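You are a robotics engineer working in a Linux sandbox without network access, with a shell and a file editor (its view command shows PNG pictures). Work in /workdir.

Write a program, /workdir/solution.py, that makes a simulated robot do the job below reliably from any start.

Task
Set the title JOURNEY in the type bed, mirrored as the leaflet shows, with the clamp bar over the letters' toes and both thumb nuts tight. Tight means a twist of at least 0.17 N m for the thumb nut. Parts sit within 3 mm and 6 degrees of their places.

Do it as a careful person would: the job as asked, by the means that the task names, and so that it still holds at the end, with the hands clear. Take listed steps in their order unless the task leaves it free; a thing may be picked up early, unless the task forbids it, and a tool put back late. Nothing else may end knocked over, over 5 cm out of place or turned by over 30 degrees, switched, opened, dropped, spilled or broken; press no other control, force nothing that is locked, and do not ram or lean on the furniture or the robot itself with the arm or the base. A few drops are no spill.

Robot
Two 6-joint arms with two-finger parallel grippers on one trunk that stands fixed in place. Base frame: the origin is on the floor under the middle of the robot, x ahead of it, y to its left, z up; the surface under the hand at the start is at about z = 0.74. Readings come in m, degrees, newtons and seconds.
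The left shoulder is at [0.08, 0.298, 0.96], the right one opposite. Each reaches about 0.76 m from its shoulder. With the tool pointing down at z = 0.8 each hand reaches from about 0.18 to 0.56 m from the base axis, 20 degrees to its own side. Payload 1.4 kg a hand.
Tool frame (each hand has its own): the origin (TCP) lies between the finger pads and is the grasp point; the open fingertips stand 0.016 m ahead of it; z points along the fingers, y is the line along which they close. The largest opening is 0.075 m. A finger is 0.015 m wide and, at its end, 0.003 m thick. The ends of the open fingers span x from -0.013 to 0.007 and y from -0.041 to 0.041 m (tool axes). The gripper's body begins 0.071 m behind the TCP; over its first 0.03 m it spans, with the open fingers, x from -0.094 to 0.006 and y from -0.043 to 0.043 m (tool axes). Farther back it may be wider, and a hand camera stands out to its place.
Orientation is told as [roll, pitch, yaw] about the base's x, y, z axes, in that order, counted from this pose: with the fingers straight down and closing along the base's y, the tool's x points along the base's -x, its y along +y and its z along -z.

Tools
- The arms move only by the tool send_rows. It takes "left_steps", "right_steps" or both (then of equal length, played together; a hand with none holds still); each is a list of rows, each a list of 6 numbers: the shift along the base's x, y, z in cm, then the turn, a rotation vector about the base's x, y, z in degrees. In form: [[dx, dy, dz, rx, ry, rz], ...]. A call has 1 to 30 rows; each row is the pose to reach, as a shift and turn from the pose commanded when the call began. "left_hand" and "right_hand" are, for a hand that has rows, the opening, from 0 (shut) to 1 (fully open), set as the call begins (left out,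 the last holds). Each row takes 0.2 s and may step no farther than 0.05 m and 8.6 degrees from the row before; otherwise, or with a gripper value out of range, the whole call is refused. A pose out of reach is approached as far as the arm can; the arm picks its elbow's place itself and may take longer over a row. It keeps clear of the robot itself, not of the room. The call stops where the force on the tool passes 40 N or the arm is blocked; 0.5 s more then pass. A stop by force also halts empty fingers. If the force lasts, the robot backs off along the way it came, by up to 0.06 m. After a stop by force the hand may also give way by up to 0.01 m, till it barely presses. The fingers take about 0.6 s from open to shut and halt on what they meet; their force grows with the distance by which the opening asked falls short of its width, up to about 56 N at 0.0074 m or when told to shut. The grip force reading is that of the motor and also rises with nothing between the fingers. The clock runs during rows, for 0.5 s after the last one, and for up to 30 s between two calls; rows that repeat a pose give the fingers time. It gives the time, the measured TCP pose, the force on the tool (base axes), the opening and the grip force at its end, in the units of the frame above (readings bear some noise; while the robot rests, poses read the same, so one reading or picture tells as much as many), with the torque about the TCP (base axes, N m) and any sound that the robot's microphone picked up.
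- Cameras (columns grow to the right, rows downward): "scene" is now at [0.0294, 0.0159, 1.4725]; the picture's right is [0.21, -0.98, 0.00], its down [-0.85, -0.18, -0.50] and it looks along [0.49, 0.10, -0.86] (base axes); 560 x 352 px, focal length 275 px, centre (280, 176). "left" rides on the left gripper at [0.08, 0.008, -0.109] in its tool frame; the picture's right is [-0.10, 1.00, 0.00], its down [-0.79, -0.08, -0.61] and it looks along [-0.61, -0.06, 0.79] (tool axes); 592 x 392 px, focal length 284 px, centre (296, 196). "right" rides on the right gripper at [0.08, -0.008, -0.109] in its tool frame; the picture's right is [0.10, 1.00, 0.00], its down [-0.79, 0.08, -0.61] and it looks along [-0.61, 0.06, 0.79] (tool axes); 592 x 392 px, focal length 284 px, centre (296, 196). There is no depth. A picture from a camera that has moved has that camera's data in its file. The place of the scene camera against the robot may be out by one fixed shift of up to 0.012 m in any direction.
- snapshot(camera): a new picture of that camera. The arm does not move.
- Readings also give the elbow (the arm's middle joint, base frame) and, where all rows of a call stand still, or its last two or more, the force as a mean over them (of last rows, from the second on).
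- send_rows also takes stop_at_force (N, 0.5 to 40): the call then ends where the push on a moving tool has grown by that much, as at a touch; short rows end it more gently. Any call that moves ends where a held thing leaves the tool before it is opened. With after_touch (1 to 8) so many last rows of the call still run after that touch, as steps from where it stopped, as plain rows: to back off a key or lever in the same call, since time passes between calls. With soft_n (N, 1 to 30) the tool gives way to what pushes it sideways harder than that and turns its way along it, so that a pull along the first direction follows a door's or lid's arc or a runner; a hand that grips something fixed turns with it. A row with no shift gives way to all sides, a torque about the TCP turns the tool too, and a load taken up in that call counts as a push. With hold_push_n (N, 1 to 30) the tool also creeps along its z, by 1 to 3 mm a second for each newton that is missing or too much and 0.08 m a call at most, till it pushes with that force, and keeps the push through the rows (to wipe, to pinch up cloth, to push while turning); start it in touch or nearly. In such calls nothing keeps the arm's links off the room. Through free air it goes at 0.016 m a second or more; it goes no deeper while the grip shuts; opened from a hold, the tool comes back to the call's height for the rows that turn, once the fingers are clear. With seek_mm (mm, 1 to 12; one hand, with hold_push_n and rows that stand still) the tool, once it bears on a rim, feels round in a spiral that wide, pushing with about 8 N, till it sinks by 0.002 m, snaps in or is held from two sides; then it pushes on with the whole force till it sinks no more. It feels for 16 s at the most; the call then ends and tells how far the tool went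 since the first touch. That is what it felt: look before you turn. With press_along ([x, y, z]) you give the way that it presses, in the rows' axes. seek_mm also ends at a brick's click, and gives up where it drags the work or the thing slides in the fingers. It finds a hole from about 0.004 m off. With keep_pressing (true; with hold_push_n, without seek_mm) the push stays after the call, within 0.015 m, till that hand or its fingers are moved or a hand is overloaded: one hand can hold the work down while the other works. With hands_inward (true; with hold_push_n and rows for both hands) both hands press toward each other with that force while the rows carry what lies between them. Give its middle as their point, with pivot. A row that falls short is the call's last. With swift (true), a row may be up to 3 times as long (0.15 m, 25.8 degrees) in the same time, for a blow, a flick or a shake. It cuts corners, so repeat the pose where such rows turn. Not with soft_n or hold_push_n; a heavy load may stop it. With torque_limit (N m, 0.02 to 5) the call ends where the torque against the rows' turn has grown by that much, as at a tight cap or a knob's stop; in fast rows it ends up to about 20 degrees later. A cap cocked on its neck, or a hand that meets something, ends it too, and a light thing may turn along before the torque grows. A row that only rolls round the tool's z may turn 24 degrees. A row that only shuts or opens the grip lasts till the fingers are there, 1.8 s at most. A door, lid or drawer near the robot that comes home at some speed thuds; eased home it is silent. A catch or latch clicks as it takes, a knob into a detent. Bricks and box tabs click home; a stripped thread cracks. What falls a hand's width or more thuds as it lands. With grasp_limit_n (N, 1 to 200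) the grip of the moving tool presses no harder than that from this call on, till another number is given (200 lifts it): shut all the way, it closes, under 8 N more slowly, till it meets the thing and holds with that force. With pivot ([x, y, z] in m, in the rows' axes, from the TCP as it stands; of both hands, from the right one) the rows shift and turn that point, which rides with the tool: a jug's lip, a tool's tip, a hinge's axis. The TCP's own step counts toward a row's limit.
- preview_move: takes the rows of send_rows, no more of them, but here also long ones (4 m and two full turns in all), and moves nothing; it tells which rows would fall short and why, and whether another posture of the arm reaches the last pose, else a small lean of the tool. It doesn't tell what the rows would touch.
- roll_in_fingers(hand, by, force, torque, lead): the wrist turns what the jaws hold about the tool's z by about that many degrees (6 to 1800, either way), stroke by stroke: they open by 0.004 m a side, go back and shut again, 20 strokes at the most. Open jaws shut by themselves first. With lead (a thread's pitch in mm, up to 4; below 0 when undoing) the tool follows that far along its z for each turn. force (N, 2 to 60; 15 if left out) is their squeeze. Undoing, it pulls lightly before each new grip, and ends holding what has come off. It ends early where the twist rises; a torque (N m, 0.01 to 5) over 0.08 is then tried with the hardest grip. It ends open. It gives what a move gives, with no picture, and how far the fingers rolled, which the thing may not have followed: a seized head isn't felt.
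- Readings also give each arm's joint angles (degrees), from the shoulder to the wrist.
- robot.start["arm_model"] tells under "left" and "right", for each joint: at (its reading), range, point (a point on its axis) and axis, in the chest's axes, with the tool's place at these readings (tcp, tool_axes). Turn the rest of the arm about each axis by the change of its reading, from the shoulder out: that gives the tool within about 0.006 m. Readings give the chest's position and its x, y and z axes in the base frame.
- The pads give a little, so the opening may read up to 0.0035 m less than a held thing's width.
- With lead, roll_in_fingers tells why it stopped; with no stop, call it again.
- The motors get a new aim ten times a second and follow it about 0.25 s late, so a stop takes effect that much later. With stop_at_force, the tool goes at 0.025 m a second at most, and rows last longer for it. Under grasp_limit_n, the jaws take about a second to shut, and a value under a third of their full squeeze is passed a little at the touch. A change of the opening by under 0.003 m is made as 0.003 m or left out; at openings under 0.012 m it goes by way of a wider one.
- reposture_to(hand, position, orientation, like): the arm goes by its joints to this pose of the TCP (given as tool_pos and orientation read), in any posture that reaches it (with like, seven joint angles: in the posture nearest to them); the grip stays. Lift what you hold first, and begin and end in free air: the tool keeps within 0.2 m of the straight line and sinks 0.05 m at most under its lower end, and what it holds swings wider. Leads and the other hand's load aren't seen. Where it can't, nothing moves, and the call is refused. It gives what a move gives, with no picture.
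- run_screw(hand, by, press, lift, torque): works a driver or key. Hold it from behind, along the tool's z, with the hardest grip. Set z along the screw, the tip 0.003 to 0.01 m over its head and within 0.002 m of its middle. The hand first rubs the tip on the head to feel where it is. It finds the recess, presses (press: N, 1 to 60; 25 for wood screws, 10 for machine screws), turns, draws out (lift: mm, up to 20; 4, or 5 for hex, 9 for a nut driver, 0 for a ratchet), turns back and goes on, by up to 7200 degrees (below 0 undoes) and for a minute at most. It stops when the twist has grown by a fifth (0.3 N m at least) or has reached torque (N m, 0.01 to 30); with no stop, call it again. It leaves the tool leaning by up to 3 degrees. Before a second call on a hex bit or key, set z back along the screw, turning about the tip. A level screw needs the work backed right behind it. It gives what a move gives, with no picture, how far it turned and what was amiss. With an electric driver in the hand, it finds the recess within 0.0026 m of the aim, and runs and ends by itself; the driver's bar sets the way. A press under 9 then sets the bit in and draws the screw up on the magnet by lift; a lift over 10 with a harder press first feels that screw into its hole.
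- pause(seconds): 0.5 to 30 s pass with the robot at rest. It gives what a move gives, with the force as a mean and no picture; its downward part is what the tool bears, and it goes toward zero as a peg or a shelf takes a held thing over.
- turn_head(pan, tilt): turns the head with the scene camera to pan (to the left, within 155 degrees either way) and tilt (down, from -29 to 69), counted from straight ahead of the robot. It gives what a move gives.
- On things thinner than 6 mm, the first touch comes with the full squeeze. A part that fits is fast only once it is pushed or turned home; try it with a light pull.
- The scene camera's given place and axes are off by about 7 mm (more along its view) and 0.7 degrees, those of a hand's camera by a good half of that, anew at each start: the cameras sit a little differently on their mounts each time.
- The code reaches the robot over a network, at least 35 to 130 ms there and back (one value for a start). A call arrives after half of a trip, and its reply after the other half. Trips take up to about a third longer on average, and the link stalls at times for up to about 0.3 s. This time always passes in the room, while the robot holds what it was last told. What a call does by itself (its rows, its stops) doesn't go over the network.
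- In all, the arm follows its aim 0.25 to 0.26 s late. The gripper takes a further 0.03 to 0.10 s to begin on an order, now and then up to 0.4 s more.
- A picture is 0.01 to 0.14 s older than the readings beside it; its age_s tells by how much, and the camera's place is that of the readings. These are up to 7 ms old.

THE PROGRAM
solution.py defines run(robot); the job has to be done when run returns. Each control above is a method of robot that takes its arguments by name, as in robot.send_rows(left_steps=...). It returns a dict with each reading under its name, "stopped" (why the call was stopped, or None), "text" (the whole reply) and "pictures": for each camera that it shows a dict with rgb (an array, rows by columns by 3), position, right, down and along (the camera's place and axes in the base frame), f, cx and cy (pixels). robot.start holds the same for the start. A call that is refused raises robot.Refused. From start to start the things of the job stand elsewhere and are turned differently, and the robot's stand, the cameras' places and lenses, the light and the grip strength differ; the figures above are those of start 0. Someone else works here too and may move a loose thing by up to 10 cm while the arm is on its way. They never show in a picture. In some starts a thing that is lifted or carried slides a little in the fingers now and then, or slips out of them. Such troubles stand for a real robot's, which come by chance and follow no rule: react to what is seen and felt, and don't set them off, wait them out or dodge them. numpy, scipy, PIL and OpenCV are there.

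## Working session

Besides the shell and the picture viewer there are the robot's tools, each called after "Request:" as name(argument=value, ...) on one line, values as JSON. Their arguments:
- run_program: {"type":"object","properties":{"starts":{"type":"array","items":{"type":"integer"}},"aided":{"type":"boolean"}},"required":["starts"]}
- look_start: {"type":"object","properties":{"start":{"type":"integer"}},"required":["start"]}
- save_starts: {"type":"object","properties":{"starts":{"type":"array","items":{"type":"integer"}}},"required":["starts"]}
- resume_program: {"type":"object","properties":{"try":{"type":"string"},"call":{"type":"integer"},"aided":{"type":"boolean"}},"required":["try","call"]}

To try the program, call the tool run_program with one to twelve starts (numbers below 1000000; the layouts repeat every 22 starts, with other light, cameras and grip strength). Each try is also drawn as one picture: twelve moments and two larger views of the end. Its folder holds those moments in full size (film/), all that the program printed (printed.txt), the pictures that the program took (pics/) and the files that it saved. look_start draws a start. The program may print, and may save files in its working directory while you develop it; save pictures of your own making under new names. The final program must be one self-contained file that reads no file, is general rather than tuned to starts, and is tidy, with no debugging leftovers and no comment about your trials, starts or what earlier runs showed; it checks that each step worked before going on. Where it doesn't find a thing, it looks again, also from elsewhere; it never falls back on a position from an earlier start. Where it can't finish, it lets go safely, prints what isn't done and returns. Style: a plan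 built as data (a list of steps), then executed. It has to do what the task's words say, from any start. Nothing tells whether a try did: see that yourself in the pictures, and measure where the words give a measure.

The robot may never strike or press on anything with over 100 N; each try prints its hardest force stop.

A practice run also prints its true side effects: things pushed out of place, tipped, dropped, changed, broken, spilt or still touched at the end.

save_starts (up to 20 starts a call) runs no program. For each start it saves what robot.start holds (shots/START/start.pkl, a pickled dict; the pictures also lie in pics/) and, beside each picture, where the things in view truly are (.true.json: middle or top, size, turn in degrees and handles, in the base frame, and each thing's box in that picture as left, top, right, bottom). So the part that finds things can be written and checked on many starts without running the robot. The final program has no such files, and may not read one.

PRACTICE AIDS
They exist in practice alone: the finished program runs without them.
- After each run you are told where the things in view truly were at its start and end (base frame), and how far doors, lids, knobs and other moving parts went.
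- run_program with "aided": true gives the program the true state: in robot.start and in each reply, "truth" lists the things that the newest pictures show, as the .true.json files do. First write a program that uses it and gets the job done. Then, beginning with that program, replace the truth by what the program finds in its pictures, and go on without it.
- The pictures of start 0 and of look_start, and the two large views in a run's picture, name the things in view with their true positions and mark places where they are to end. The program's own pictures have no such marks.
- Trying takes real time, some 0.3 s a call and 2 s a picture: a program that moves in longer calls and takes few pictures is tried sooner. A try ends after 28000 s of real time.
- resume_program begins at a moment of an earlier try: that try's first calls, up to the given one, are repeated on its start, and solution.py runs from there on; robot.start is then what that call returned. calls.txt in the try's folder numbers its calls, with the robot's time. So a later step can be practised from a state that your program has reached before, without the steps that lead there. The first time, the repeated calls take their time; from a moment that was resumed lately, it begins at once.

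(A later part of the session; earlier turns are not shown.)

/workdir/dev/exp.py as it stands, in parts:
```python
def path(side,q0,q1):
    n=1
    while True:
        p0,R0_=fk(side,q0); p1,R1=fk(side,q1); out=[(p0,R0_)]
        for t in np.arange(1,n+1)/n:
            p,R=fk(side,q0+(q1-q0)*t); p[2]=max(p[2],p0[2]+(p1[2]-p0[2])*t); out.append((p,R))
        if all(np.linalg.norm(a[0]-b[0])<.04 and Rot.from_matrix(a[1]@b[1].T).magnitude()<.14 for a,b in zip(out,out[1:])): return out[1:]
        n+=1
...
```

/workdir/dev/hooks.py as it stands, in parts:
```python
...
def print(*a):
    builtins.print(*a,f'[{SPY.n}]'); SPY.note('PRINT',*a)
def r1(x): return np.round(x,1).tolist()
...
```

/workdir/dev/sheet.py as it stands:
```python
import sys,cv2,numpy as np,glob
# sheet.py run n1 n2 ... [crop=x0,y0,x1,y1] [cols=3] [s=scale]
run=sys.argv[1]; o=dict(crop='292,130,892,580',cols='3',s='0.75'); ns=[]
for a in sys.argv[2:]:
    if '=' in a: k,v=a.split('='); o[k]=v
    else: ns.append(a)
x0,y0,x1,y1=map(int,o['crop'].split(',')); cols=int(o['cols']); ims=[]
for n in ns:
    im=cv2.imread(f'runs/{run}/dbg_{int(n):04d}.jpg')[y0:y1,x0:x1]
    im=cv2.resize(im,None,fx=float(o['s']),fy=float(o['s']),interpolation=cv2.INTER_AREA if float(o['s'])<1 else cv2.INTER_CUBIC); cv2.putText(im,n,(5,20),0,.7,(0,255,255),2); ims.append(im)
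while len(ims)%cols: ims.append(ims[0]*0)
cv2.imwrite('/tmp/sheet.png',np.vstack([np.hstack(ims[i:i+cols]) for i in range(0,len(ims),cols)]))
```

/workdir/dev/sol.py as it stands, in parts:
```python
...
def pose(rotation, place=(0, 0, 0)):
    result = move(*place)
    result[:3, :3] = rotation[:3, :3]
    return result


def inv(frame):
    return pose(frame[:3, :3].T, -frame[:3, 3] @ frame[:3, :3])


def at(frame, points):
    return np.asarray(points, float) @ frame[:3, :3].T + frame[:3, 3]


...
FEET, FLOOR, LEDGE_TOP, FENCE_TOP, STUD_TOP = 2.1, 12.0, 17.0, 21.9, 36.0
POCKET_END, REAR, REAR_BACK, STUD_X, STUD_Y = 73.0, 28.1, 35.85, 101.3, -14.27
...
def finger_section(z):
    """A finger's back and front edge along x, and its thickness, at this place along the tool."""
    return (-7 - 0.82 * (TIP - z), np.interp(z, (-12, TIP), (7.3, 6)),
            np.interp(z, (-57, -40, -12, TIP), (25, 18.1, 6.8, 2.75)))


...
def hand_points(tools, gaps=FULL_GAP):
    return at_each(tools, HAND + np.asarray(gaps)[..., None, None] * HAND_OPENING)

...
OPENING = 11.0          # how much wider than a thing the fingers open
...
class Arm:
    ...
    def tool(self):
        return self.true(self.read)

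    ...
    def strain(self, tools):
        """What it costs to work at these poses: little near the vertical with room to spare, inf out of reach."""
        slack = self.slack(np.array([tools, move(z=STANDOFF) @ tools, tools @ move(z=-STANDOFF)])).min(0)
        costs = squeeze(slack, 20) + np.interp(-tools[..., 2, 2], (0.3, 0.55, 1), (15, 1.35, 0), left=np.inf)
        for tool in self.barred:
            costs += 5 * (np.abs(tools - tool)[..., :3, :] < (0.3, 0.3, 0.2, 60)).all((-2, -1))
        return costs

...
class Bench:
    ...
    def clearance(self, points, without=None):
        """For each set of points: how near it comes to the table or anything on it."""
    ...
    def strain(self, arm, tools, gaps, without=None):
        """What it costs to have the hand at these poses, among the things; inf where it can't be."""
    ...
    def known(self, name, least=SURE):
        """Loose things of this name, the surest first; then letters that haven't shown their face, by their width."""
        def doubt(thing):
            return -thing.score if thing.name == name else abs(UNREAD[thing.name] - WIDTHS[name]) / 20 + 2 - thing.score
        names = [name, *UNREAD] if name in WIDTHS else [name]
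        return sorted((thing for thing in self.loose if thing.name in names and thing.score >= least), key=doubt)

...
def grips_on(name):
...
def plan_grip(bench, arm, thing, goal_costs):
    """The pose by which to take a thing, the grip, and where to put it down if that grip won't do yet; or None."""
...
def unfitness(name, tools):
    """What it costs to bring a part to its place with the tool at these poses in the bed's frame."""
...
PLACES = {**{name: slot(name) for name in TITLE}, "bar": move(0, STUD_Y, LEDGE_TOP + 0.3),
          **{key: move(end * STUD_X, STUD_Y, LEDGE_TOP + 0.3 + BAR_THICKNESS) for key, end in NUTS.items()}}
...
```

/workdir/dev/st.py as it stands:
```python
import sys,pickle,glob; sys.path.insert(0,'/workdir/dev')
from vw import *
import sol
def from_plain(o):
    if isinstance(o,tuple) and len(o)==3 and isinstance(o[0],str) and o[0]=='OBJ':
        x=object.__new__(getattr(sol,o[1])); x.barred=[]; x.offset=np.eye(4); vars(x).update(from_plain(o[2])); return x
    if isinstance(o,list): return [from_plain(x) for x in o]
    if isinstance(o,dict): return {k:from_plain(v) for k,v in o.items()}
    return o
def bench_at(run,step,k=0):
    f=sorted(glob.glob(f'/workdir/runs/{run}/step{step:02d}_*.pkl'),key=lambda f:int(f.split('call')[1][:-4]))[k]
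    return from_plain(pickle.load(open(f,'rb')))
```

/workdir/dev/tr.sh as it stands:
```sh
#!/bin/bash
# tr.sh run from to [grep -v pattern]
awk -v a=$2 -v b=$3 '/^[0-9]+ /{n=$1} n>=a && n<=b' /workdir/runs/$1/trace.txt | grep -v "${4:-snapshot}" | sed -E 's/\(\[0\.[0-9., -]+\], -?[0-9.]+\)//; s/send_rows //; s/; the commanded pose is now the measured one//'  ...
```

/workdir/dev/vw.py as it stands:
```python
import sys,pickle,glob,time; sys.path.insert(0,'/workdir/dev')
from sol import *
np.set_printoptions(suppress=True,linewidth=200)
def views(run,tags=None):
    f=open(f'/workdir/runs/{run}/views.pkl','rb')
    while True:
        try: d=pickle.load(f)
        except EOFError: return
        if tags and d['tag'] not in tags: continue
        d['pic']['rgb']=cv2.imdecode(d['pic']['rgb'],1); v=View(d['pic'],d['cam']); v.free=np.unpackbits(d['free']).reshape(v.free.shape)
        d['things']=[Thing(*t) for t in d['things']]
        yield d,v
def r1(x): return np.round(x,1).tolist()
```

```bash
cd /workdir; W=230 dev/tr.sh 039_start131 318 392 | cut -c1-230
```

```text
318 3r[0.05, -0.03, -0.62, 0.38, 0.08, 0.07] [0.3756, 0.0647, 0.8] [0.2, -0.3, 0.4] 0.0252 
319 2r[0.03, -0.06, 0.11, 0.05, 0.01, 0.05] [0.3754, 0.0644, 0.8003] [-1.2, 0.7, 0.3] 0.0252 
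320 2r[0.05, -0.04, 0.09, -0.01, -0.03, 0.12] [0.3764, 0.0639, 0.8001] [-0.8, 0.7, -0.7] 0.0252 
321 2r[-0.02, -0.01, 0.11, -0.14, 0.05, -0.17] [0.377, 0.0636, 0.8014] [-0.6, 0.8, 0.5] 0.0252 
322 2r[-0.06, 0.02, 0.02, -0.03, -0.13, -0.23] [0.3758, 0.0646, 0.7995] [0.2, 0.1, 0.1] 0.0252 
   # reach miss [0.1, 0.2, -0.1, -0.3, 0.8, -2.1] lag [0.0, -0.1, -0.0, 0.7, 0.2, 1.9]
323 7r[0.0, -0.0, -1.79, 0.0, -0.0, 0.0] [0.3772, 0.0637, 0.7851] [-0.3, 0.5, 0.5] 0.0252 
   # held [-0.1, -0.1, -0.2, -53.5, 11.9, 20.0] lag [0.3, 0.1, 0.1, -0.7, 1.1, -1.6]
324 3r[0.0, -0.0, -0.5, -0.0, -0.0, -0.0] [0.3773, 0.0634, 0.7836] [0.9, -1.1, 2.6] 0.0252 
   # held [-0.0, -0.2, -0.2, -53.1, 11.8, 18.5] lag [0.3, 0.2, 0.1, -0.8, 1.4, -5.1]
325 1r[0.08, -0.14, 0.26, -0.29, -0.2, -0.07] [0.3774, 0.0632, 0.7838] [0.1, 0.1, 2.0] 0.0252 
326 8r[0.96, 0.59, -0.9, 0.0, 0.0, -0.0] [0.3809, 0.0659, 0.7785] [-1.0, -0.8, 3.2] 0.0252 
   # held [-1.3, -0.2, -0.1, -53.4, 15.5, 13.4] lag [0.7, -1.1, -0.1, 6.0, 3.4, -6.4]
327 1r[-0.6, -0.34, 0.59, -0.68, 1.1, 0.06] [0.3798, 0.0648, 0.7791] [1.4, -0.7, -0.1] 0.0252 
328 5r[-0.69, 1.33, -0.0, 0.0, 0.0, 0.0] [0.3751, 0.0721, 0.7786] [-0.3, 0.1, 0.7] 0.0252 
   # held [-1.1, -1.3, -0.2, -61.3, 13.8, 13.6] lag [0.8, 0.7, 0.1, -1.1, 7.1, -0.6]
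329 2r[-0.07, 0.31, -0.0, -0.0, -0.0, 0.0] [0.3751, 0.0725, 0.779] [1.2, -2.9, 0.7] 0.0252 
   # held [-1.2, -1.9, -0.2, -61.4, 13.9, 14.0] lag [1.4, 1.0, 0.1, -1.8, 9.8, -1.0]
330 3r[0.17, 0.1, -0.4, -0.0, -0.0, 0.0] [0.3754, 0.0726, 0.7786] [-0.8, -0.5, 1.8] 0.0252 
   # held [-1.3, -1.9, -0.1, -61.3, 14.2, 13.6] lag [1.4, 0.9, 0.0, -0.4, 10.7, -4.6]
331 1r[0.04, -1.07, 0.26, -1.44, -0.9, -0.0] [0.3747, 0.0707, 0.7787] [-1.5, 1.3, -0.2] 0.0252 
332 3r[0.0, -0.0, 0.0, 0.0, 0.0, 0.0] left_hand=0.483 [0.3716, 0.0687, 0.7792] [0.0, -0.5, 1.6] 0.0363 
333 5r[-0.42, -0.06, 4.77, -0.67, 0.52, -0.25] [0.3703, 0.0717, 0.8208] [1.0, -0.6, -0.4] 0.0363 
   # bed True 0.69 [393.8, 14.1, 740.8] -58.58 0.07  
   # part Y [-0.9, 0.1, -0.4, -1.1, -0.0, 1.5] 1.14
   # STEP 9 set the E
   # plan letter 24 wide [564.4, 176.1, 751.5] w 20.5 tilt 20 grip [15.9, 9.0, 10.2] [-0.9, -0.3, 0.0] drop [317.1, 191.5, 756.2]
335 17r[17.01, 9.22, -1.1, -3.63, -17.28, 81.76] left_hand=0.42 [0.5394, 0.1655, 0.8157] [-0.3, -0.5, 0.3] 0.0313 
336 2r[0.01, -0.0, -0.55, -0.0, 0.0, -0.0] [0.5409, 0.1642, 0.8119] [-0.8, 0.0, 0.4] 0.0313 
   # look 16:0.83@[562, 177, 752]/90
   # plan letter 16 wide [562.1, 176.6, 752.2] w 20.5 tilt 19 grip [13.1, 7.9, 10.2] [-0.9, -0.3, 0.0] drop [317.1, 191.5, 752.4]
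338 5r[-0.16, 0.2, 0.54, -0.46, 0.09, -1.6] left_hand=0.42 [0.5375, 0.1663, 0.8103] [1.5, -0.1, -0.3] 0.0313 
339 2r[0.01, -0.0, -0.74, 0.0, 0.0, 0.0] [0.5404, 0.1656, 0.8096] [0.1, 0.1, -0.9] 0.0313 
   # look 16:0.84@[562, 177, 752]/90
341 6r[0.7, 0.39, -2.58, 0.17, 0.2, -0.37] [0.5461, 0.1694, 0.7824] [-0.4, 0.4, -0.4] 0.0313 
342 2r[0.09, 0.01, 0.1, -0.2, -0.14, 0.02] [0.5478, 0.1703, 0.7822] [-2.2, 0.4, 0.0] 0.0313 
   # reach miss [-0.2, 0.0, 0.0, 0.4, 0.8, -1.6] lag [0.2, 0.1, -0.0, 0.0, -0.1, -1.2]
343 5r[0.67, 0.17, -1.91, 0.16, -0.03, -0.0] [0.5537, 0.1715, 0.7629] [-1.4, 0.3, 0.6] 0.0313 
   # reach miss [-0.0, 0.2, 0.1, -0.8, -0.5, -0.2] lag [0.2, -0.1, -0.1, 0.8, 0.4, -1.0]
344 3r[0.0, -0.0, 0.0, -0.0, -0.0, -0.0] grasp_limit_n=25 left_hand=0.0 [0.5547, 0.1705, 0.763] [-0.2, -1.4, 1.0] 0.0227 
345 5r[-0.02, -0.13, 3.72, -0.19, -0.1, 0.06] [0.5516, 0.171, 0.7947] [-0.9, 0.5, -0.8] 0.0227 
   # load letter 16 wide 0.8 change [0.1, 0.6, 0.4, -0.8, 1.0, 0.4] gap 22.7 z 783.3 [0.563, 0.177, 0.78]
347 3r[-0.3, 0.05, 1.87, 0.11, 0.48, -0.1] [0.5489, 0.1713, 0.8136] [-1.4, 0.1, 0.0] 0.0227 
348 18r[-23.89, 0.7, 0.08, -1.0, 5.31, -20.66] [0.3125, 0.1785, 0.8173] [1.0, -0.1, -0.8] 0.0227 
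349 4r[0.05, -0.02, -3.83, -0.0, -0.0, 0.0] [0.3121, 0.1787, 0.7811] [-0.1, 0.1, 0.5] 0.0227 
350 4r[0.1, -0.09, -1.69, -0.13, 0.17, -0.23] [0.313, 0.1765, 0.765] [0.3, 0.7, 0.9] 0.0227 
   # reach miss [0.1, -0.2, 0.0, -0.1, -1.2, 0.8] lag [-0.3, 0.3, -0.3, 1.0, 0.4, -1.6]
351 3r[0.0, -0.0, -0.7, -0.0, 0.0, -0.0] [0.3123, 0.1765, 0.7632] [-1.1, 1.0, 8.0] 0.0225 
352 3r[0.0, 0.0, -0.7, 0.0, 0.0, 0.0] [0.3122, 0.1766, 0.7617] [-4.0, 2.1, 17.0] 0.0227 
353 1r[-0.18, -0.03, 1.13, 0.25, -0.04, 0.26] [0.3121, 0.1766, 0.7627] [1.1, 0.0, 2.0] 0.0227 
354 3r[0.0, -0.0, 0.0, -0.0, -0.0, 0.0] left_hand=0.449 [0.3127, 0.1764, 0.7624] [0.5, 0.1, 0.9] 0.0336 
355 5r[-1.07, -0.01, 4.58, -0.0, -0.19, 0.0] [0.2993, 0.1757, 0.8043] [0.4, -0.3, -0.8] 0.0336 
   # plan letter 16 wide [320.0, 180.0, 749.9] w 26.0 tilt 30 grip [16.0, -0.0, 19.5] [-0.9, 0.0, -0.5] drop [317.0, 182.8, 741.9]
356 15r[1.18, -1.98, 1.31, 30.95, 27.91, -73.93] left_hand=0.493 [0.3129, 0.1567, 0.8199] [-1.0, 1.2, 0.2] 0.0365 
357 4r[0.45, -0.91, -0.86, 4.56, 6.04, -11.08] left_hand=0.493 [0.3168, 0.1479, 0.8111] [-0.9, 0.5, -0.7] 0.0365 
358 2r[0.01, -0.01, -1.05, 0.0, 0.0, 0.0] [0.3173, 0.1481, 0.8001] [-1.0, 1.1, 0.1] 0.0365 
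   # look A:0.85@[430, 232, 761]/0 16:0.85@[321, 183, 752]/90
360 5r[0.21, 1.31, -1.83, 0.2, 0.1, 0.09] [0.3193, 0.1589, 0.7824] [-0.3, 0.0, 0.9] 0.0365 
361 2r[0.01, 0.16, -0.04, 0.28, 0.13, 0.17] [0.3187, 0.1607, 0.7811] [-0.7, -0.2, -1.5] 0.0365 
   # reach miss [-0.1, 0.2, -0.2, -0.7, -0.5, -0.7] lag [0.3, -0.0, 0.0, 1.3, 1.4, 0.6]
362 5r[0.08, 1.15, -1.85, 0.11, -0.18, 0.24] [0.3219, 0.1679, 0.7706] [-1.1, -2.3, 6.2] 0.0363 
363 3r[-0.24, 0.43, -0.8, 0.19, 0.61, 0.39] [0.3218, 0.1683, 0.7698] [-3.8, -2.1, 8.8] 0.0363 
364 2r[0.33, -0.95, 1.46, -0.78, -1.27, -0.73] [0.3202, 0.1689, 0.7707] [0.5, -2.5, -0.4] 0.0365 
   # reach miss [-0.4, -0.9, -0.5, 0.8, -3.3, 8.0] lag [0.1, 0.2, 0.2, 1.6, -0.6, -0.9]
   # PRINT Trying to set the E: something keeps the fingers from the letter 16 wide.
365 pause seconds=0.5 [0.2186, -0.5299, 0.9496] [0.9, 0.7, 0.7] 0.075 
366 1r[-0.17, 0.09, 0.07, -0.1, -0.09, -0.15] [0.3188, 0.1702, 0.7707] [-0.5, -0.4, -0.8] 0.0365 
367 3r[0.0, 0.0, -0.0, -0.0, 0.0, -0.0] left_hand=0.633 [0.315, 0.1703, 0.7722] [-1.1, -1.0, 0.0] 0.0475 
368 5r[-0.55, -2.15, 4.08, 0.68, 1.25, -0.4] [0.3141, 0.1496, 0.8099] [-1.0, 1.1, -0.4] 0.0475 
369 pause seconds=0.5 [0.2186, -0.5299, 0.9496] [0.7, 0.3, 0.0] 0.075 
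370 1r[-0.14, 0.01, -0.04, 0.28, -0.02, 0.1] [0.2189, -0.5299, 0.9496] [0.1, -0.4, 0.2] 0.075 
   # STEP 3 have the bed in order
371 15r[1.34, 26.52, 8.47, -11.94, -18.29, 85.44] [0.3272, 0.414, 0.8935] [2.3, 0.7, -0.3] 0.0475 
372 10r[-10.8, 11.71, 5.39, 0.22, -11.95, 52.13] [0.2199, 0.5315, 0.9471] [0.7, 0.1, 0.5] 0.0475 
373 15r[22.45, 17.22, -4.86, -1.85, -3.76, 43.6] [0.4437, -0.3549, 0.9011] [1.2, 0.4, -0.2] 0.075 
374 16r[-2.79, 37.68, -8.32, 2.04, -4.07, 47.0] [0.4175, 0.0202, 0.8206] [0.4, -0.6, 0.3] 0.075 
   # bed True 0.69 [394.0, 13.6, 741.0] -58.81 0.24  
   # part J [-0.3, 0.4, -0.9, 1.5, 0.7, 0.2] 1.07
   # part O [0.5, -0.9, -0.3, 1.2, 0.0, 1.1] 1.09
   # part U [-0.1, -0.2, 0.4, 0.9, -0.7, 2.4] 1.07
   # part R [-0.2, 0.3, 0.9, 0.5, -0.2, 1.5] 1.08
   # part Y [-0.4, 0.0, 0.2, -0.7, 0.6, 0.4] 1.08
   # STEP 9 set the E
376 15r[3.87, -35.26, 7.84, -2.05, 3.57, -43.7] [0.4544, -0.3337, 0.8967] [1.8, -0.5, -0.4] 0.075 
377 16r[-23.4, -19.65, 5.38, 1.71, 4.1, -47.01] [0.2209, -0.5314, 0.9501] [0.6, -1.2, -0.3] 0.075 
   # plan letter 16 wide [320.9, 182.6, 751.5] w 26.0 tilt 30 grip [14.5, -0.0, 22.1] [-0.9, 0.0, -0.5] drop [317.0, 182.8, 741.9]
378 15r[13.71, -21.65, -8.67, 2.61, 20.15, -84.2] left_hand=0.493 [0.3553, 0.3119, 0.8642] [-0.6, -0.5, 0.2] 0.0359 
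379 10r[-3.79, -16.63, -5.23, 8.7, 9.63, -52.48] left_hand=0.493 [0.3191, 0.1463, 0.8106] [-0.7, 0.1, 0.0] 0.0359 
380 2r[0.01, -0.01, -1.07, 0.0, 0.0, -0.0] [0.3195, 0.1457, 0.8006] [0.8, -0.1, 0.8] 0.0359 
   # look A:0.85@[430, 232, 761]/0 16:0.82@[321, 183, 751]/90
382 6r[-0.07, 1.29, -2.09, 0.28, 0.15, -0.88] [0.317, 0.1602, 0.7801] [0.3, -0.8, -0.6] 0.0359 
383 2r[0.13, -0.11, -0.03, -0.08, -0.33, 0.05] [0.318, 0.1591, 0.7796] [-1.0, 0.5, 0.1] 0.0359 
   # reach miss [0.0, 0.2, -0.2, -0.8, 0.5, -0.1] lag [0.2, -0.3, -0.1, 1.8, -0.1, -0.4]
384 5r[0.11, 1.05, -1.91, -0.01, -0.22, 0.22] [0.3192, 0.1633, 0.7685] [-2.7, -2.4, 5.8] 0.0357 
385 3r[-0.01, 0.63, -0.8, 0.08, 0.22, 0.36] [0.3201, 0.164, 0.7668] [-5.9, -3.9, 11.0] 0.0355 
386 2r[-0.07, -1.17, 1.47, -0.87, -0.62, -1.04] [0.317, 0.1651, 0.7678] [0.8, -1.1, -0.6] 0.0359 
   # reach miss [-0.3, -0.3, -0.8, -2.0, -4.5, 7.2] lag [-0.3, -0.4, 0.1, 3.1, -1.1, -1.0]
   # PRINT Trying to set the E: something keeps the fingers from the letter 16 wide.
387 pause seconds=0.5 [0.2203, -0.5313, 0.9501] [1.1, -0.4, -1.3] 0.075 
388 1r[-0.3, 0.13, 0.08, 0.3, 0.44, -0.06] [0.3161, 0.1658, 0.767] [0.4, -0.6, 0.7] 0.0359 
389 3r[0.0, 0.0, 0.0, 0.0, -0.0, 0.0] left_hand=0.625 [0.3135, 0.1655, 0.7674] [-1.4, -0.1, 0.2] 0.047 
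390 5r[-0.43, -2.21, 3.91, 0.2, 0.81, -0.35] [0.3123, 0.1454, 0.8038] [0.2, -0.1, -1.2] 0.047 
391 pause seconds=0.5 [0.2202, -0.5313, 0.9501] [0.8, 0.2, 0.4] 0.075 
392 1r[0.02, -0.13, 0.01, -0.01, -0.14, 0.0] [0.2203, -0.5316, 0.9504] [0.7, 0.8, -0.5] 0.075 
   # STEP 3 have the bed in order
```

```bash
cd /workdir; grep -E "# plan|# look|reach miss|PRINT" runs/039_start131/trace.txt | tail -40 | cut -c1-170; ls runs/039_start131/dbg_0{33,34,35,38,40,42,44,47,49}*; python3 dev/sheet.py 039_start131 337 340 346 359 381 403 crop=350,130,850,530 cols=3 s=1
```

```text
   # look 16:0.84@[562, 177, 752]/90
   # reach miss [-0.2, 0.0, 0.0, 0.4, 0.8, -1.6] lag [0.2, 0.1, -0.0, 0.0, -0.1, -1.2]
   # reach miss [-0.0, 0.2, 0.1, -0.8, -0.5, -0.2] lag [0.2, -0.1, -0.1, 0.8, 0.4, -1.0]
   # reach miss [0.1, -0.2, 0.0, -0.1, -1.2, 0.8] lag [-0.3, 0.3, -0.3, 1.0, 0.4, -1.6]
   # plan letter 16 wide [320.0, 180.0, 749.9] w 26.0 tilt 30 grip [16.0, -0.0, 19.5] [-0.9, 0.0, -0.5] drop [317.0, 182.8, 741.9]
   # look A:0.85@[430, 232, 761]/0 16:0.85@[321, 183, 752]/90
   # reach miss [-0.1, 0.2, -0.2, -0.7, -0.5, -0.7] lag [0.3, -0.0, 0.0, 1.3, 1.4, 0.6]
   # reach miss [-0.4, -0.9, -0.5, 0.8, -3.3, 8.0] lag [0.1, 0.2, 0.2, 1.6, -0.6, -0.9]
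   # PRINT Trying to set the E: something keeps the fingers from the letter 16 wide.
   # plan letter 16 wide [320.9, 182.6, 751.5] w 26.0 tilt 30 grip [14.5, -0.0, 22.1] [-0.9, 0.0, -0.5] drop [317.0, 182.8, 741.9]
   # look A:0.85@[430, 232, 761]/0 16:0.82@[321, 183, 751]/90
   # reach miss [0.0, 0.2, -0.2, -0.8, 0.5, -0.1] lag [0.2, -0.3, -0.1, 1.8, -0.1, -0.4]
   # reach miss [-0.3, -0.3, -0.8, -2.0, -4.5, 7.2] lag [-0.3, -0.4, 0.1, 3.1, -1.1, -1.0]
   # PRINT Trying to set the E: something keeps the fingers from the letter 16 wide.
   # plan letter 16 wide [320.6, 182.6, 750.9] w 26.0 tilt 30 grip [14.5, -0.0, 22.1] [-0.9, 0.0, -0.5] drop [317.0, 182.8, 741.9]
   # look A:0.85@[430, 232, 761]/0 16:0.85@[321, 182, 752]/90
   # reach miss [0.1, 0.2, 0.1, -0.2, -0.1, -0.6] lag [0.4, -0.2, -0.4, 2.2, 0.6, 0.1]
   # reach miss [-0.4, -0.5, -0.7, 1.7, -4.2, 7.8] lag [0.1, -0.1, 0.2, 1.1, -0.3, -0.9]
   # PRINT Trying to set the E: something keeps the fingers from the letter 16 wide.
   # plan letter 16 wide [320.6, 182.3, 752.4] w 26.0 tilt 30 grip [14.5, -0.0, 22.1] [-0.9, 0.0, -0.5] drop [317.0, 182.8, 741.9]
   # look A:0.85@[430, 232, 761]/0 16:0.83@[321, 183, 752]/90
   # reach miss [-0.1, 0.1, -0.1, -0.5, -0.5, -0.9] lag [0.3, -0.1, -0.2, 0.4, 0.9, -0.1]
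   # reach miss [-0.4, -0.6, -0.7, 0.8, -5.1, 8.2] lag [0.1, 0.1, 0.1, 0.8, 0.3, -1.0]
   # PRINT Trying to set the E: something keeps the fingers from the letter 16 wide.
   # plan letter 16 wide [320.9, 182.7, 751.7] w 26.0 tilt 30 grip [14.5, -0.0, 22.1] [-0.9, 0.0, -0.5] drop [317.0, 182.8, 741.9]
   # look A:0.85@[430, 232, 761]/0 16:0.84@[321, 182, 752]/90
   # reach miss [0.2, 0.4, -0.2, -0.5, 0.1, -0.5] lag [0.2, -0.4, -0.1, 0.5, 1.4, -0.0]
   # reach miss [-0.1, -0.8, -0.6, -0.0, -3.7, 7.6] lag [-0.2, -0.0, 0.1, 1.2, 0.2, -1.3]
   # PRINT Trying to set the E: something keeps the fingers from the letter 16 wide.
   # plan letter 16 wide [320.7, 182.3, 752.0] w 26.0 tilt 30 grip [14.5, -0.0, 22.1] [-0.9, 0.0, -0.5] drop [317.0, 182.8, 741.9]
   # look A:0.85@[430, 232, 761]/0 16:0.84@[321, 182, 752]/90
   # reach miss [-0.2, 0.1, -0.1, 0.3, -0.9, -1.1] lag [0.4, -0.1, -0.1, 1.5, 2.0, 1.0]
   # reach miss [-0.6, -0.9, -0.6, 1.0, -5.0, 7.4] lag [0.4, 0.4, 0.3, 1.4, 0.7, -0.3]
   # PRINT Trying to set the E: something keeps the fingers from the letter 16 wide.
   # plan letter 16 wide [320.7, 182.1, 752.1] w 26.0 tilt 30 grip [14.5, -0.0, 22.1] [-0.9, 0.0, -0.5] drop [317.0, 182.8, 741.9]
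   # look A:0.85@[430, 232, 761]/0 16:0.84@[321, 183, 752]/90
   # reach miss [0.2, 0.1, -0.2, -0.0, -0.2, -1.1] lag [-0.0, -0.2, 0.0, 0.8, 1.6, 2.1]
   # reach miss [-0.2, -0.8, -0.5, 1.0, -3.9, 8.5] lag [-0.1, -0.0, 0.1, 1.0, 0.4, -1.2]
   # PRINT Trying to set the E: something keeps the fingers from the letter 16 wide.
   # PRINT Not done: set the E; set the N; check the row; lay the clamp bar; check the row under the bar; put on the first nut; tighten the first nut; put on the second n
runs/039_start131/dbg_0334.jpg
runs/039_start131/dbg_0337.jpg
runs/039_start131/dbg_0340.jpg
runs/039_start131/dbg_0346.jpg
runs/039_start131/dbg_0359.jpg
runs/039_start131/dbg_0381.jpg
runs/039_start131/dbg_0403.jpg
runs/039_start131/dbg_0425.jpg
runs/039_start131/dbg_0440.jpg
runs/039_start131/dbg_0446.jpg
runs/039_start131/dbg_0490.jpgls: cannot access 'runs/039_start131/dbg_047*': No such file or directory
```

View /tmp/sheet.png

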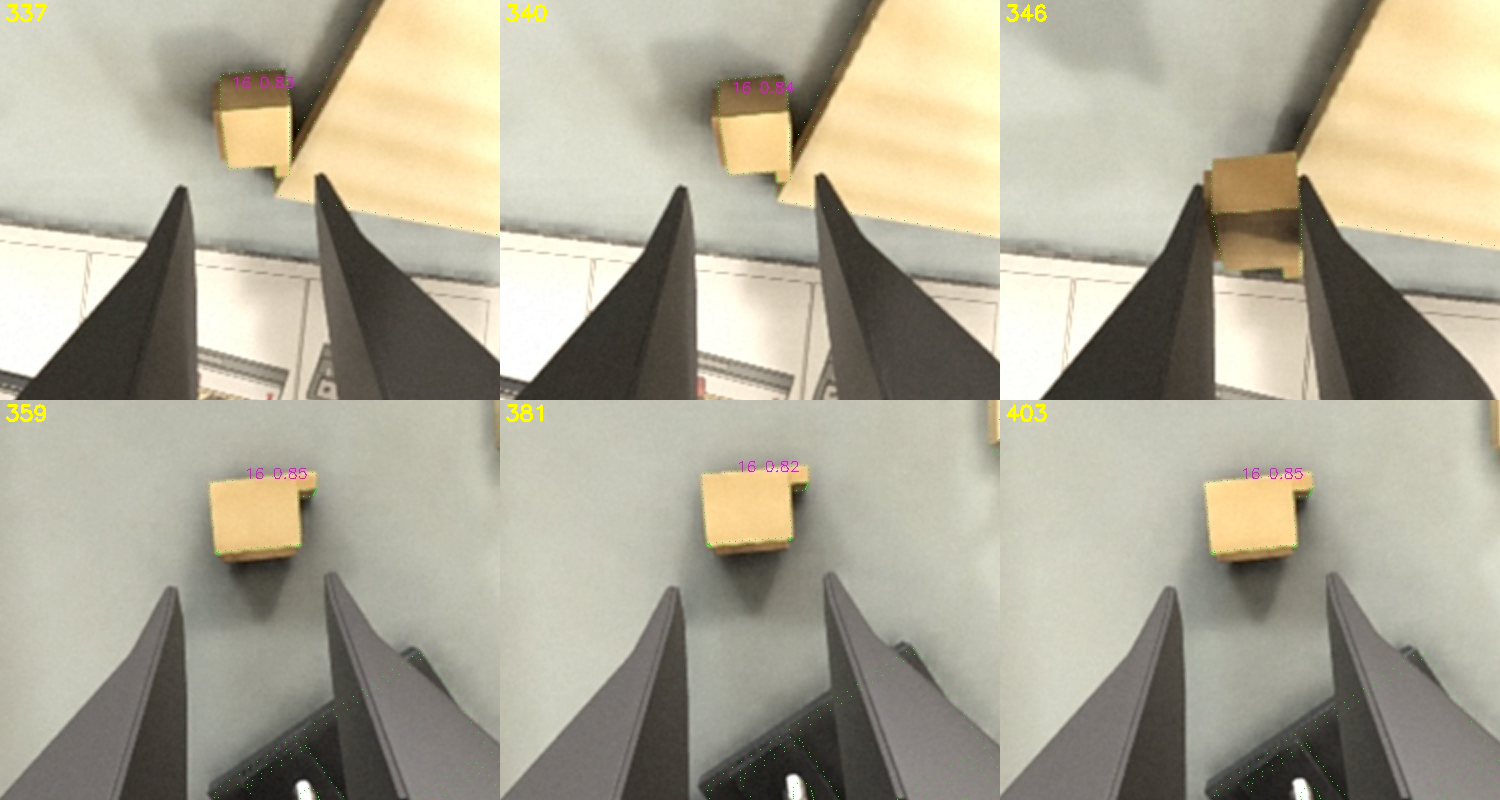

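```bash
cd /workdir; cat > /tmp/c.py <<'E'
import sys; sys.path.insert(0,'/workdir/dev')
from st import *
b=bench_at('039_start131',9,1); arm=b.arms['left']
t=b.known('E')[0]; print(t.name,r1(t.middle))
goal=[PLACES['E']]
g=grips_on(t.name); tools=b.bed.pose@np.array(goal)[:,None]@g.tool
o,s=(b.strain(arm,tools,g.width+k,t) for k in (OPENING,-3)); c=((o+np.minimum(s,o+20))/2+unfitness('E',inv(b.bed.pose)@tools)).min(0)
f,grip,drop=plan_grip(b,arm,t,c); tool=f@grip.tool
print(r1(grip.tool[:3,3]),'clear',b.clearance(hand_points(tool[None],np.array([37.])),t))
for k in (1,-1):
    p=at(inv(tool),at(b.bed.pose,(k*STUD_X,STUD_Y,STUD_TOP))); print('stud in tool frame',r1(p),finger_section(p[2]))
E
OMP_NUM_THREADS=1 python3 /tmp/c.py; awk '/STEP 7/{p=1} /STEP 8/{p=0} p' runs/039_start139/trace.txt | grep -E "# plan|# look|# load|PRINT|STEP" | cut -c1-170 | head -60
```

```text
letter 16 wide [320.9, 182.6, 751.5]
[14.5, -0.0, 22.1] clear [1.33316725]
stud in tool frame [-213.2, 114.1, -137.4] (np.float64(-132.7593713234486), np.float64(7.3), np.float64(25.0))
stud in tool frame [-62.6, 10.7, -49.7] (np.float64(-60.85676428006657), np.float64(7.3), np.float64(22.02852751308891))
   # STEP 7 set the R
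   # plan letter 16 wide [538.5, 83.2, 750.5] w 32.0 tilt 30 grip [-11.9, -3.0, 1.2] [0.9, 0.0, 0.5] drop [310.0, 186.2, 752.7]
   # look E:0.89@[642, 131, 760]/0 A:0.80@[483, 130, 761]/0 18:0.66@[541, 80, 751]/90
   # look 
   # look Y:0.88@[639, 194, 758]/1 A:0.92@[480, 131, 762]/0 N:1.00@[395, 169, 752]/0 S:0.86@[543, 251, 759]/0
   # look S:0.96@[543, 251, 761]/0
   # look S:0.96@[543, 251, 761]/0 A:0.96@[481, 129, 762]/0 E:0.85@[640, 128, 759]/0 Y:0.92@[639, 193, 758]/0 N:0.74@[395, 168, 751]/0 22:0.85@[538, 79, 751]/90
   # plan letter 22 wide [538.0, 79.4, 750.9] w 32.0 tilt 20 grip [-12.3, -3.0, 3.3] [0.9, 0.0, 0.3] drop [309.7, 186.0, 751.0]
   # look E:0.88@[641, 130, 761]/1 A:0.89@[482, 129, 761]/0 16:0.76@[540, 78, 751]/90
   # plan letter 16 wide [539.9, 78.0, 751.4] w 32.0 tilt 30 grip [-11.9, -3.0, 1.2] [0.9, 0.0, 0.5] drop [310.0, 186.2, 752.7]
   # look E:0.88@[642, 131, 761]/0 A:0.79@[483, 130, 761]/0 18:0.65@[540, 80, 751]/89
   # look 
   # look Y:0.92@[639, 193, 758]/0 A:0.95@[480, 131, 762]/0 N:1.02@[395, 169, 751]/0 S:0.84@[543, 251, 759]/0
   # look S:0.97@[544, 251, 761]/0
   # look S:0.97@[544, 251, 761]/0 A:0.95@[480, 129, 762]/0 E:0.84@[640, 129, 759]/0 Y:0.88@[638, 193, 758]/0 N:0.72@[394, 168, 751]/0 22:0.83@[538, 80, 751]/90
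   # plan letter 22 wide [537.7, 79.7, 751.1] w 32.0 tilt 10 grip [-15.3, -3.0, 4.9] [1.0, -0.0, 0.2] drop [305.0, 156.5, 751.0]
   # look A:0.95@[480, 129, 762]/0 N:0.88@[395, 169, 752]/0 E:0.81@[640, 129, 759]/0 18:0.86@[539, 79, 752]/90
   # plan letter 18 wide [538.5, 79.4, 752.2] w 32.0 tilt 20 grip [-12.3, -3.0, 3.3] [0.9, 0.0, 0.3] drop [309.7, 186.0, 749.0]
   # look E:0.87@[641, 130, 761]/1 A:0.89@[482, 129, 760]/0 16:0.79@[540, 78, 751]/90
   # plan letter 16 wide [540.0, 78.3, 751.4] w 32.0 tilt 30 grip [-11.9, -3.0, 1.2] [0.9, 0.0, 0.5] drop [310.0, 186.2, 752.7]
   # look E:0.89@[642, 132, 761]/0 A:0.78@[483, 131, 761]/1 18:0.66@[541, 81, 751]/89
   # look 
   # look Y:0.88@[638, 193, 758]/0 A:0.94@[480, 131, 762]/1 N:1.01@[395, 169, 751]/1 S:0.83@[544, 251, 759]/0
   # look S:0.96@[543, 251, 761]/0
   # look A:0.96@[481, 129, 762]/0 E:0.86@[641, 128, 759]/1 Y:0.91@[639, 193, 758]/0 22:0.84@[538, 79, 751]/90
   # plan letter 22 wide [538.2, 79.3, 751.0] w 32.0 tilt 10 grip [-15.3, -3.0, 4.9] [1.0, -0.0, 0.2] drop [317.0, 180.5, 751.0]
   # look A:0.96@[481, 129, 762]/0 N:0.89@[395, 169, 752]/0 E:0.82@[640, 129, 760]/0 18:0.84@[538, 80, 752]/90
   # plan letter 18 wide [538.5, 79.8, 751.7] w 32.0 tilt 30 grip [-14.5, -3.0, -0.3] [0.9, -0.0, 0.5] drop [317.0, 180.8, 753.7]
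   # look A:0.96@[481, 129, 762]/0 N:0.93@[396, 170, 753]/1 E:0.90@[642, 132, 759]/1 24:0.87@[540, 82, 752]/90
   # plan letter 24 wide [539.6, 82.3, 752.0] w 20.5 tilt 20 grip [-16.9, -6.2, 10.3] [0.9, 0.3, -0.0] drop [322.9, 203.5, 754.8]
   # look A:0.92@[482, 131, 761]/0 18:0.82@[538, 82, 754]/90
   # plan letter 18 wide [537.6, 81.7, 753.8] w 20.5 tilt 40 grip [-13.8, -11.6, 10.3] [0.8, 0.6, -0.0] drop [312.4, 200.6, 754.8]
   # look A:0.92@[481, 130, 762]/0 18:0.82@[536, 82, 753]/90
   # load letter 18 wide 0.76 change [-0.1, -2.4, -0.0, -0.4, 1.1, 2.3] gap 22.3 z 783.9 [0.539, 0.08, 0.781]
   # PRINT Trying to set the R: the R couldn't be taken the right way up.
   # STEP 3 have the bed in order
   # STEP 7 set the R
   # plan letter 18 wide [320.0, 192.0, 757.7] w 18.0 tilt 30 grip [-0.0, -10.4, 16.2] [0.0, 0.9, -0.5] drop [320.0, 191.9, 743.1]
   # look 20:0.84@[322, 197, 757]/90
   # plan letter 20 wide [322.1, 197.1, 756.5] w 20.0 tilt 30 grip [-0.0, -10.4, 16.2] [0.0, 0.9, -0.5] drop [320.0, 191.9, 743.1]
   # look 20:0.81@[323, 199, 757]/90
   # load letter 20 wide 0.79 change [0.0, 0.5, -0.0, 1.7, -0.7, -4.7] gap 19.1 z 796.8 [0.326, 0.197, 0.79]
   # plan letter 20 wide [320.0, 192.0, 755.0] w 20.0 tilt 0 grip [-0.0, -3.0, 22.2] [0.0, 0.0, -1.0] drop [320.0, 189.0, 740.0]
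   # look A:0.92@[480, 131, 760]/0 R:0.98@[320, 187, 751]/0 N:0.89@[396, 168, 752]/0
   # plan R [319.8, 186.9, 751.2] w 26.0 tilt 0 grip [-3.0, 0.0, 31.2] [0.0, 0.0, -1.0] drop None
   # look R:0.96@[320, 189, 751]/0 N:0.89@[396, 170, 751]/0
   # load R 0.76 change [-0.2, 1.5, -0.1, -1.3, -0.2, 0.6] gap 25.2 z 784.8 [0.32, 0.19, 0.786]
   # load R 0.81 change [-0.2, -0.8, -0.1, 1.7, 0.1, -2.9] gap 25.2 z 806.1 [0.357, 0.042, 0.804]
   # load R 0.82 change [-0.1, -0.1, -0.2, 0.0, 0.0, -0.1] gap 25.2 z 803.8 [0.356, 0.042, 0.802]
   # load R 0.84 change [-0.1, 0.1, -0.1, -0.1, -0.0, 0.3] gap 25.2 z 791.8 [0.358, 0.041, 0.79]
```

```bash
cd /workdir; W=200 dev/tr.sh 039_start136 395 475 | grep -E "#|left_hand=0.0" | cut -c1-200
```

```text
   # reach miss [0.2, 0.4, -0.1, -1.6, -0.3, -1.5] lag [-0.3, -0.4, -0.0, 1.0, -0.7, 1.5]
399 3r[0.0, 0.0, -0.0, -0.0, -0.0, 0.0] grasp_limit_n=25 left_hand=0.0 [0.5883, 0.3338, 0.7778] [-0.9, -0.5, 0.4] 0.0252 
   # load E 0.81 change [-0.2, 1.7, 0.2, -2.5, -0.0, -2.3] gap 25.2 z 793.7 [0.583, 0.334, 0.794]
   # reach miss [-0.1, -0.1, -0.1, -0.4, 0.3, 0.8] lag [0.2, 0.3, 0.1, -0.5, -0.1, -2.8]
   # load E 0.89 change [0.1, -0.3, 0.1, 0.2, 0.0, -0.3] gap 25.2 z 802.9 [0.378, 0.097, 0.803]
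   # bed True 0.79 [376.6, 59.3, 739.9] -78.98 0.16  ('load in bed', [0.0, -0.3, -0.2, -34.7, 11.7, 51.5])
   # reach miss [0.2, 0.2, 0.2, 0.1, -0.1, 0.1] lag [0.1, -0.1, -0.0, 0.1, -0.8, -1.4]
   # load E 0.86 change [0.1, 0.3, 0.0, -0.2, -0.1, 0.3] gap 25.2 z 801.7 [0.378, 0.094, 0.802]
   # bed True 0.8 [376.9, 59.3, 740.2] -78.93 0.21  ('load in bed', [-0.2, 0.5, 0.1, -31.5, 10.9, 50.0])
   # reach miss [0.0, -0.2, 0.2, 0.9, -1.1, -0.0] lag [0.1, 0.2, -0.2, -0.8, 0.4, -1.4]
   # load E 0.89 change [0.1, -0.0, -0.0, 0.2, 0.0, -0.2] gap 25.2 z 792.3 [0.379, 0.093, 0.792]
   # bed True 0.8 [377.4, 59.7, 740.1] -78.9 0.12  ('load in bed', [0.2, -0.2, 0.1, -30.5, 11.4, 40.7])
   # reach miss [-0.1, 0.1, -0.2, -0.3, 0.1, -0.8] lag [0.2, 0.2, -0.0, -0.2, -0.1, -0.8]
   # held [0.0, -0.1, -0.3, -31.7, 10.9, 21.8] lag [0.2, 0.3, 0.0, -0.5, 0.2, -2.0]
   # held [-0.1, -0.1, -0.2, -31.8, 11.1, 17.0] lag [0.2, 0.2, -0.0, -0.8, 0.1, -4.0]
   # held [-1.7, -0.0, -0.2, -32.3, 15.3, 15.2] lag [0.1, -1.6, 0.0, 6.7, 0.7, -9.3]
   # held [-2.0, -1.1, -0.6, -40.8, 14.8, 16.4] lag [1.0, -0.1, 0.4, -0.1, 5.9, -1.4]
   # held [-2.0, -1.6, -0.7, -40.9, 14.9, 16.4] lag [1.4, -0.1, 0.5, 0.3, 8.6, -1.3]
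   # held [-2.2, -1.9, -0.5, -41.6, 15.4, 15.9] lag [1.8, -0.2, 0.4, 1.9, 8.0, -4.8]
   # bed True 0.83 [377.4, 60.9, 740.2] -78.96 0.25  
   # part E [-0.5, -4.9, 0.1, -1.0, 0.8, 1.1] 0.93
   # STEP 10 set the N
   # plan N [335.3, 341.2, 750.5] w 26.0 tilt 0 grip [3.0, -0.0, 23.2] [0.0, 0.0, -1.0] drop [335.0, 240.0, 740.0]
   # look N:0.94@[335, 341, 749]/0 A:0.93@[428, 282, 760]/0
   # reach miss [0.2, -0.1, 0.1, 0.2, -0.4, -0.1] lag [-0.2, 0.3, 0.2, -1.1, 1.2, -1.7]
   # reach miss [0.2, -0.1, -0.0, 0.5, -0.1, -1.0] lag [0.0, 0.0, 0.1, -0.6, -0.4, 0.6]
434 3r[0.0, 0.0, 0.0, -0.0, -0.0, 0.0] grasp_limit_n=25 left_hand=0.0 [0.3373, 0.3391, 0.7582] [0.4, 0.1, 1.5] 0.0312 
   # PRINT Trying to set the N: the left fingers shut to 31 mm on something 26 mm wide.
   # STEP 3 have the bed in order
   # bed True 0.62 [377.0, 63.0, 740.1] -78.67 0.18  
   # part J [-0.4, 0.9, -0.0, 0.9, 0.2, 0.8] 1.04
   # part O [-0.1, 0.7, 0.2, 0.8, -0.3, 1.2] 1.02
   # part U [0.1, 0.4, 0.5, 0.5, -0.3, 1.2] 1.0
   # part R [-0.1, -0.7, -0.4, 0.3, -1.1, 1.8] 0.94
   # part Y [-0.4, -0.8, -0.9, -0.4, -0.2, 1.2] 0.99
   # part E [0.4, 0.1, 0.3, 4.6, -0.4, 1.2] 0.98
   # bed True 0.73 [376.9, 63.2, 740.3] -78.71 0.07  
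   # part E [0.2, -0.3, 0.2, 4.4, -0.2, 0.8] 0.94
   # bed True 0.72 [377.0, 63.2, 740.4] -78.62 0.08  
   # part E [0.4, 0.2, 0.3, 4.7, -0.3, 1.0] 0.98
   # PRINT Trying to have the bed in order: not in place: E.
   # STEP 3 have the bed in order
   # bed True 0.4 [378.7, 61.7, 740.6] -78.85 0.15  
   # part J [-0.5, 1.0, -0.4, 1.0, 0.3, 0.5] 1.01
   # part O [-0.2, 0.6, 0.3, 0.9, -0.2, 0.9] 0.99
   # part U [0.1, 0.4, 0.3, 0.6, -0.4, 1.2] 0.97
   # part R [-0.6, -0.2, 0.3, 0.4, -1.0, 1.5] 0.94
   # part Y [-0.2, -0.4, -0.7, -0.8, 0.2, 0.6] 0.92
   # look E:1.03@[383, 99, 767]/0 A:0.72@[432, 284, 762]/0
   # plan E [382.6, 99.3, 766.9] w 26.0 tilt 0 grip [-3.0, 0.0, 28.8] [0.0, 0.0, -1.0] drop None
   # look E:1.04@[382, 97, 765]/0
   # reach miss [-0.1, 0.0, 0.1, 0.6, 0.4, 1.0] lag [0.3, 0.2, -0.5, -1.0, -0.4, -2.8]
   # reach miss [-0.0, 0.2, -0.1, -0.5, 0.0, -0.9] lag [0.2, -0.0, -0.3, 0.1, 0.5, -0.5]
468 3r[0.0, -0.0, 0.0, -0.0, 0.0, -0.0] grasp_limit_n=25 left_hand=0.0 [0.3857, 0.0909, 0.7822] [0.1, 0.5, -0.8] 0.0252 
   # load E 0.9 change [0.0, 0.7, 0.0, -0.5, -0.1, -0.3] gap 25.2 z 796.2 [0.38, 0.099, 0.796]
   # reach miss [0.2, -0.4, 0.1, 0.0, 0.5, -0.0] lag [-0.3, 0.7, -0.2, -1.1, -0.1, -1.7]
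```

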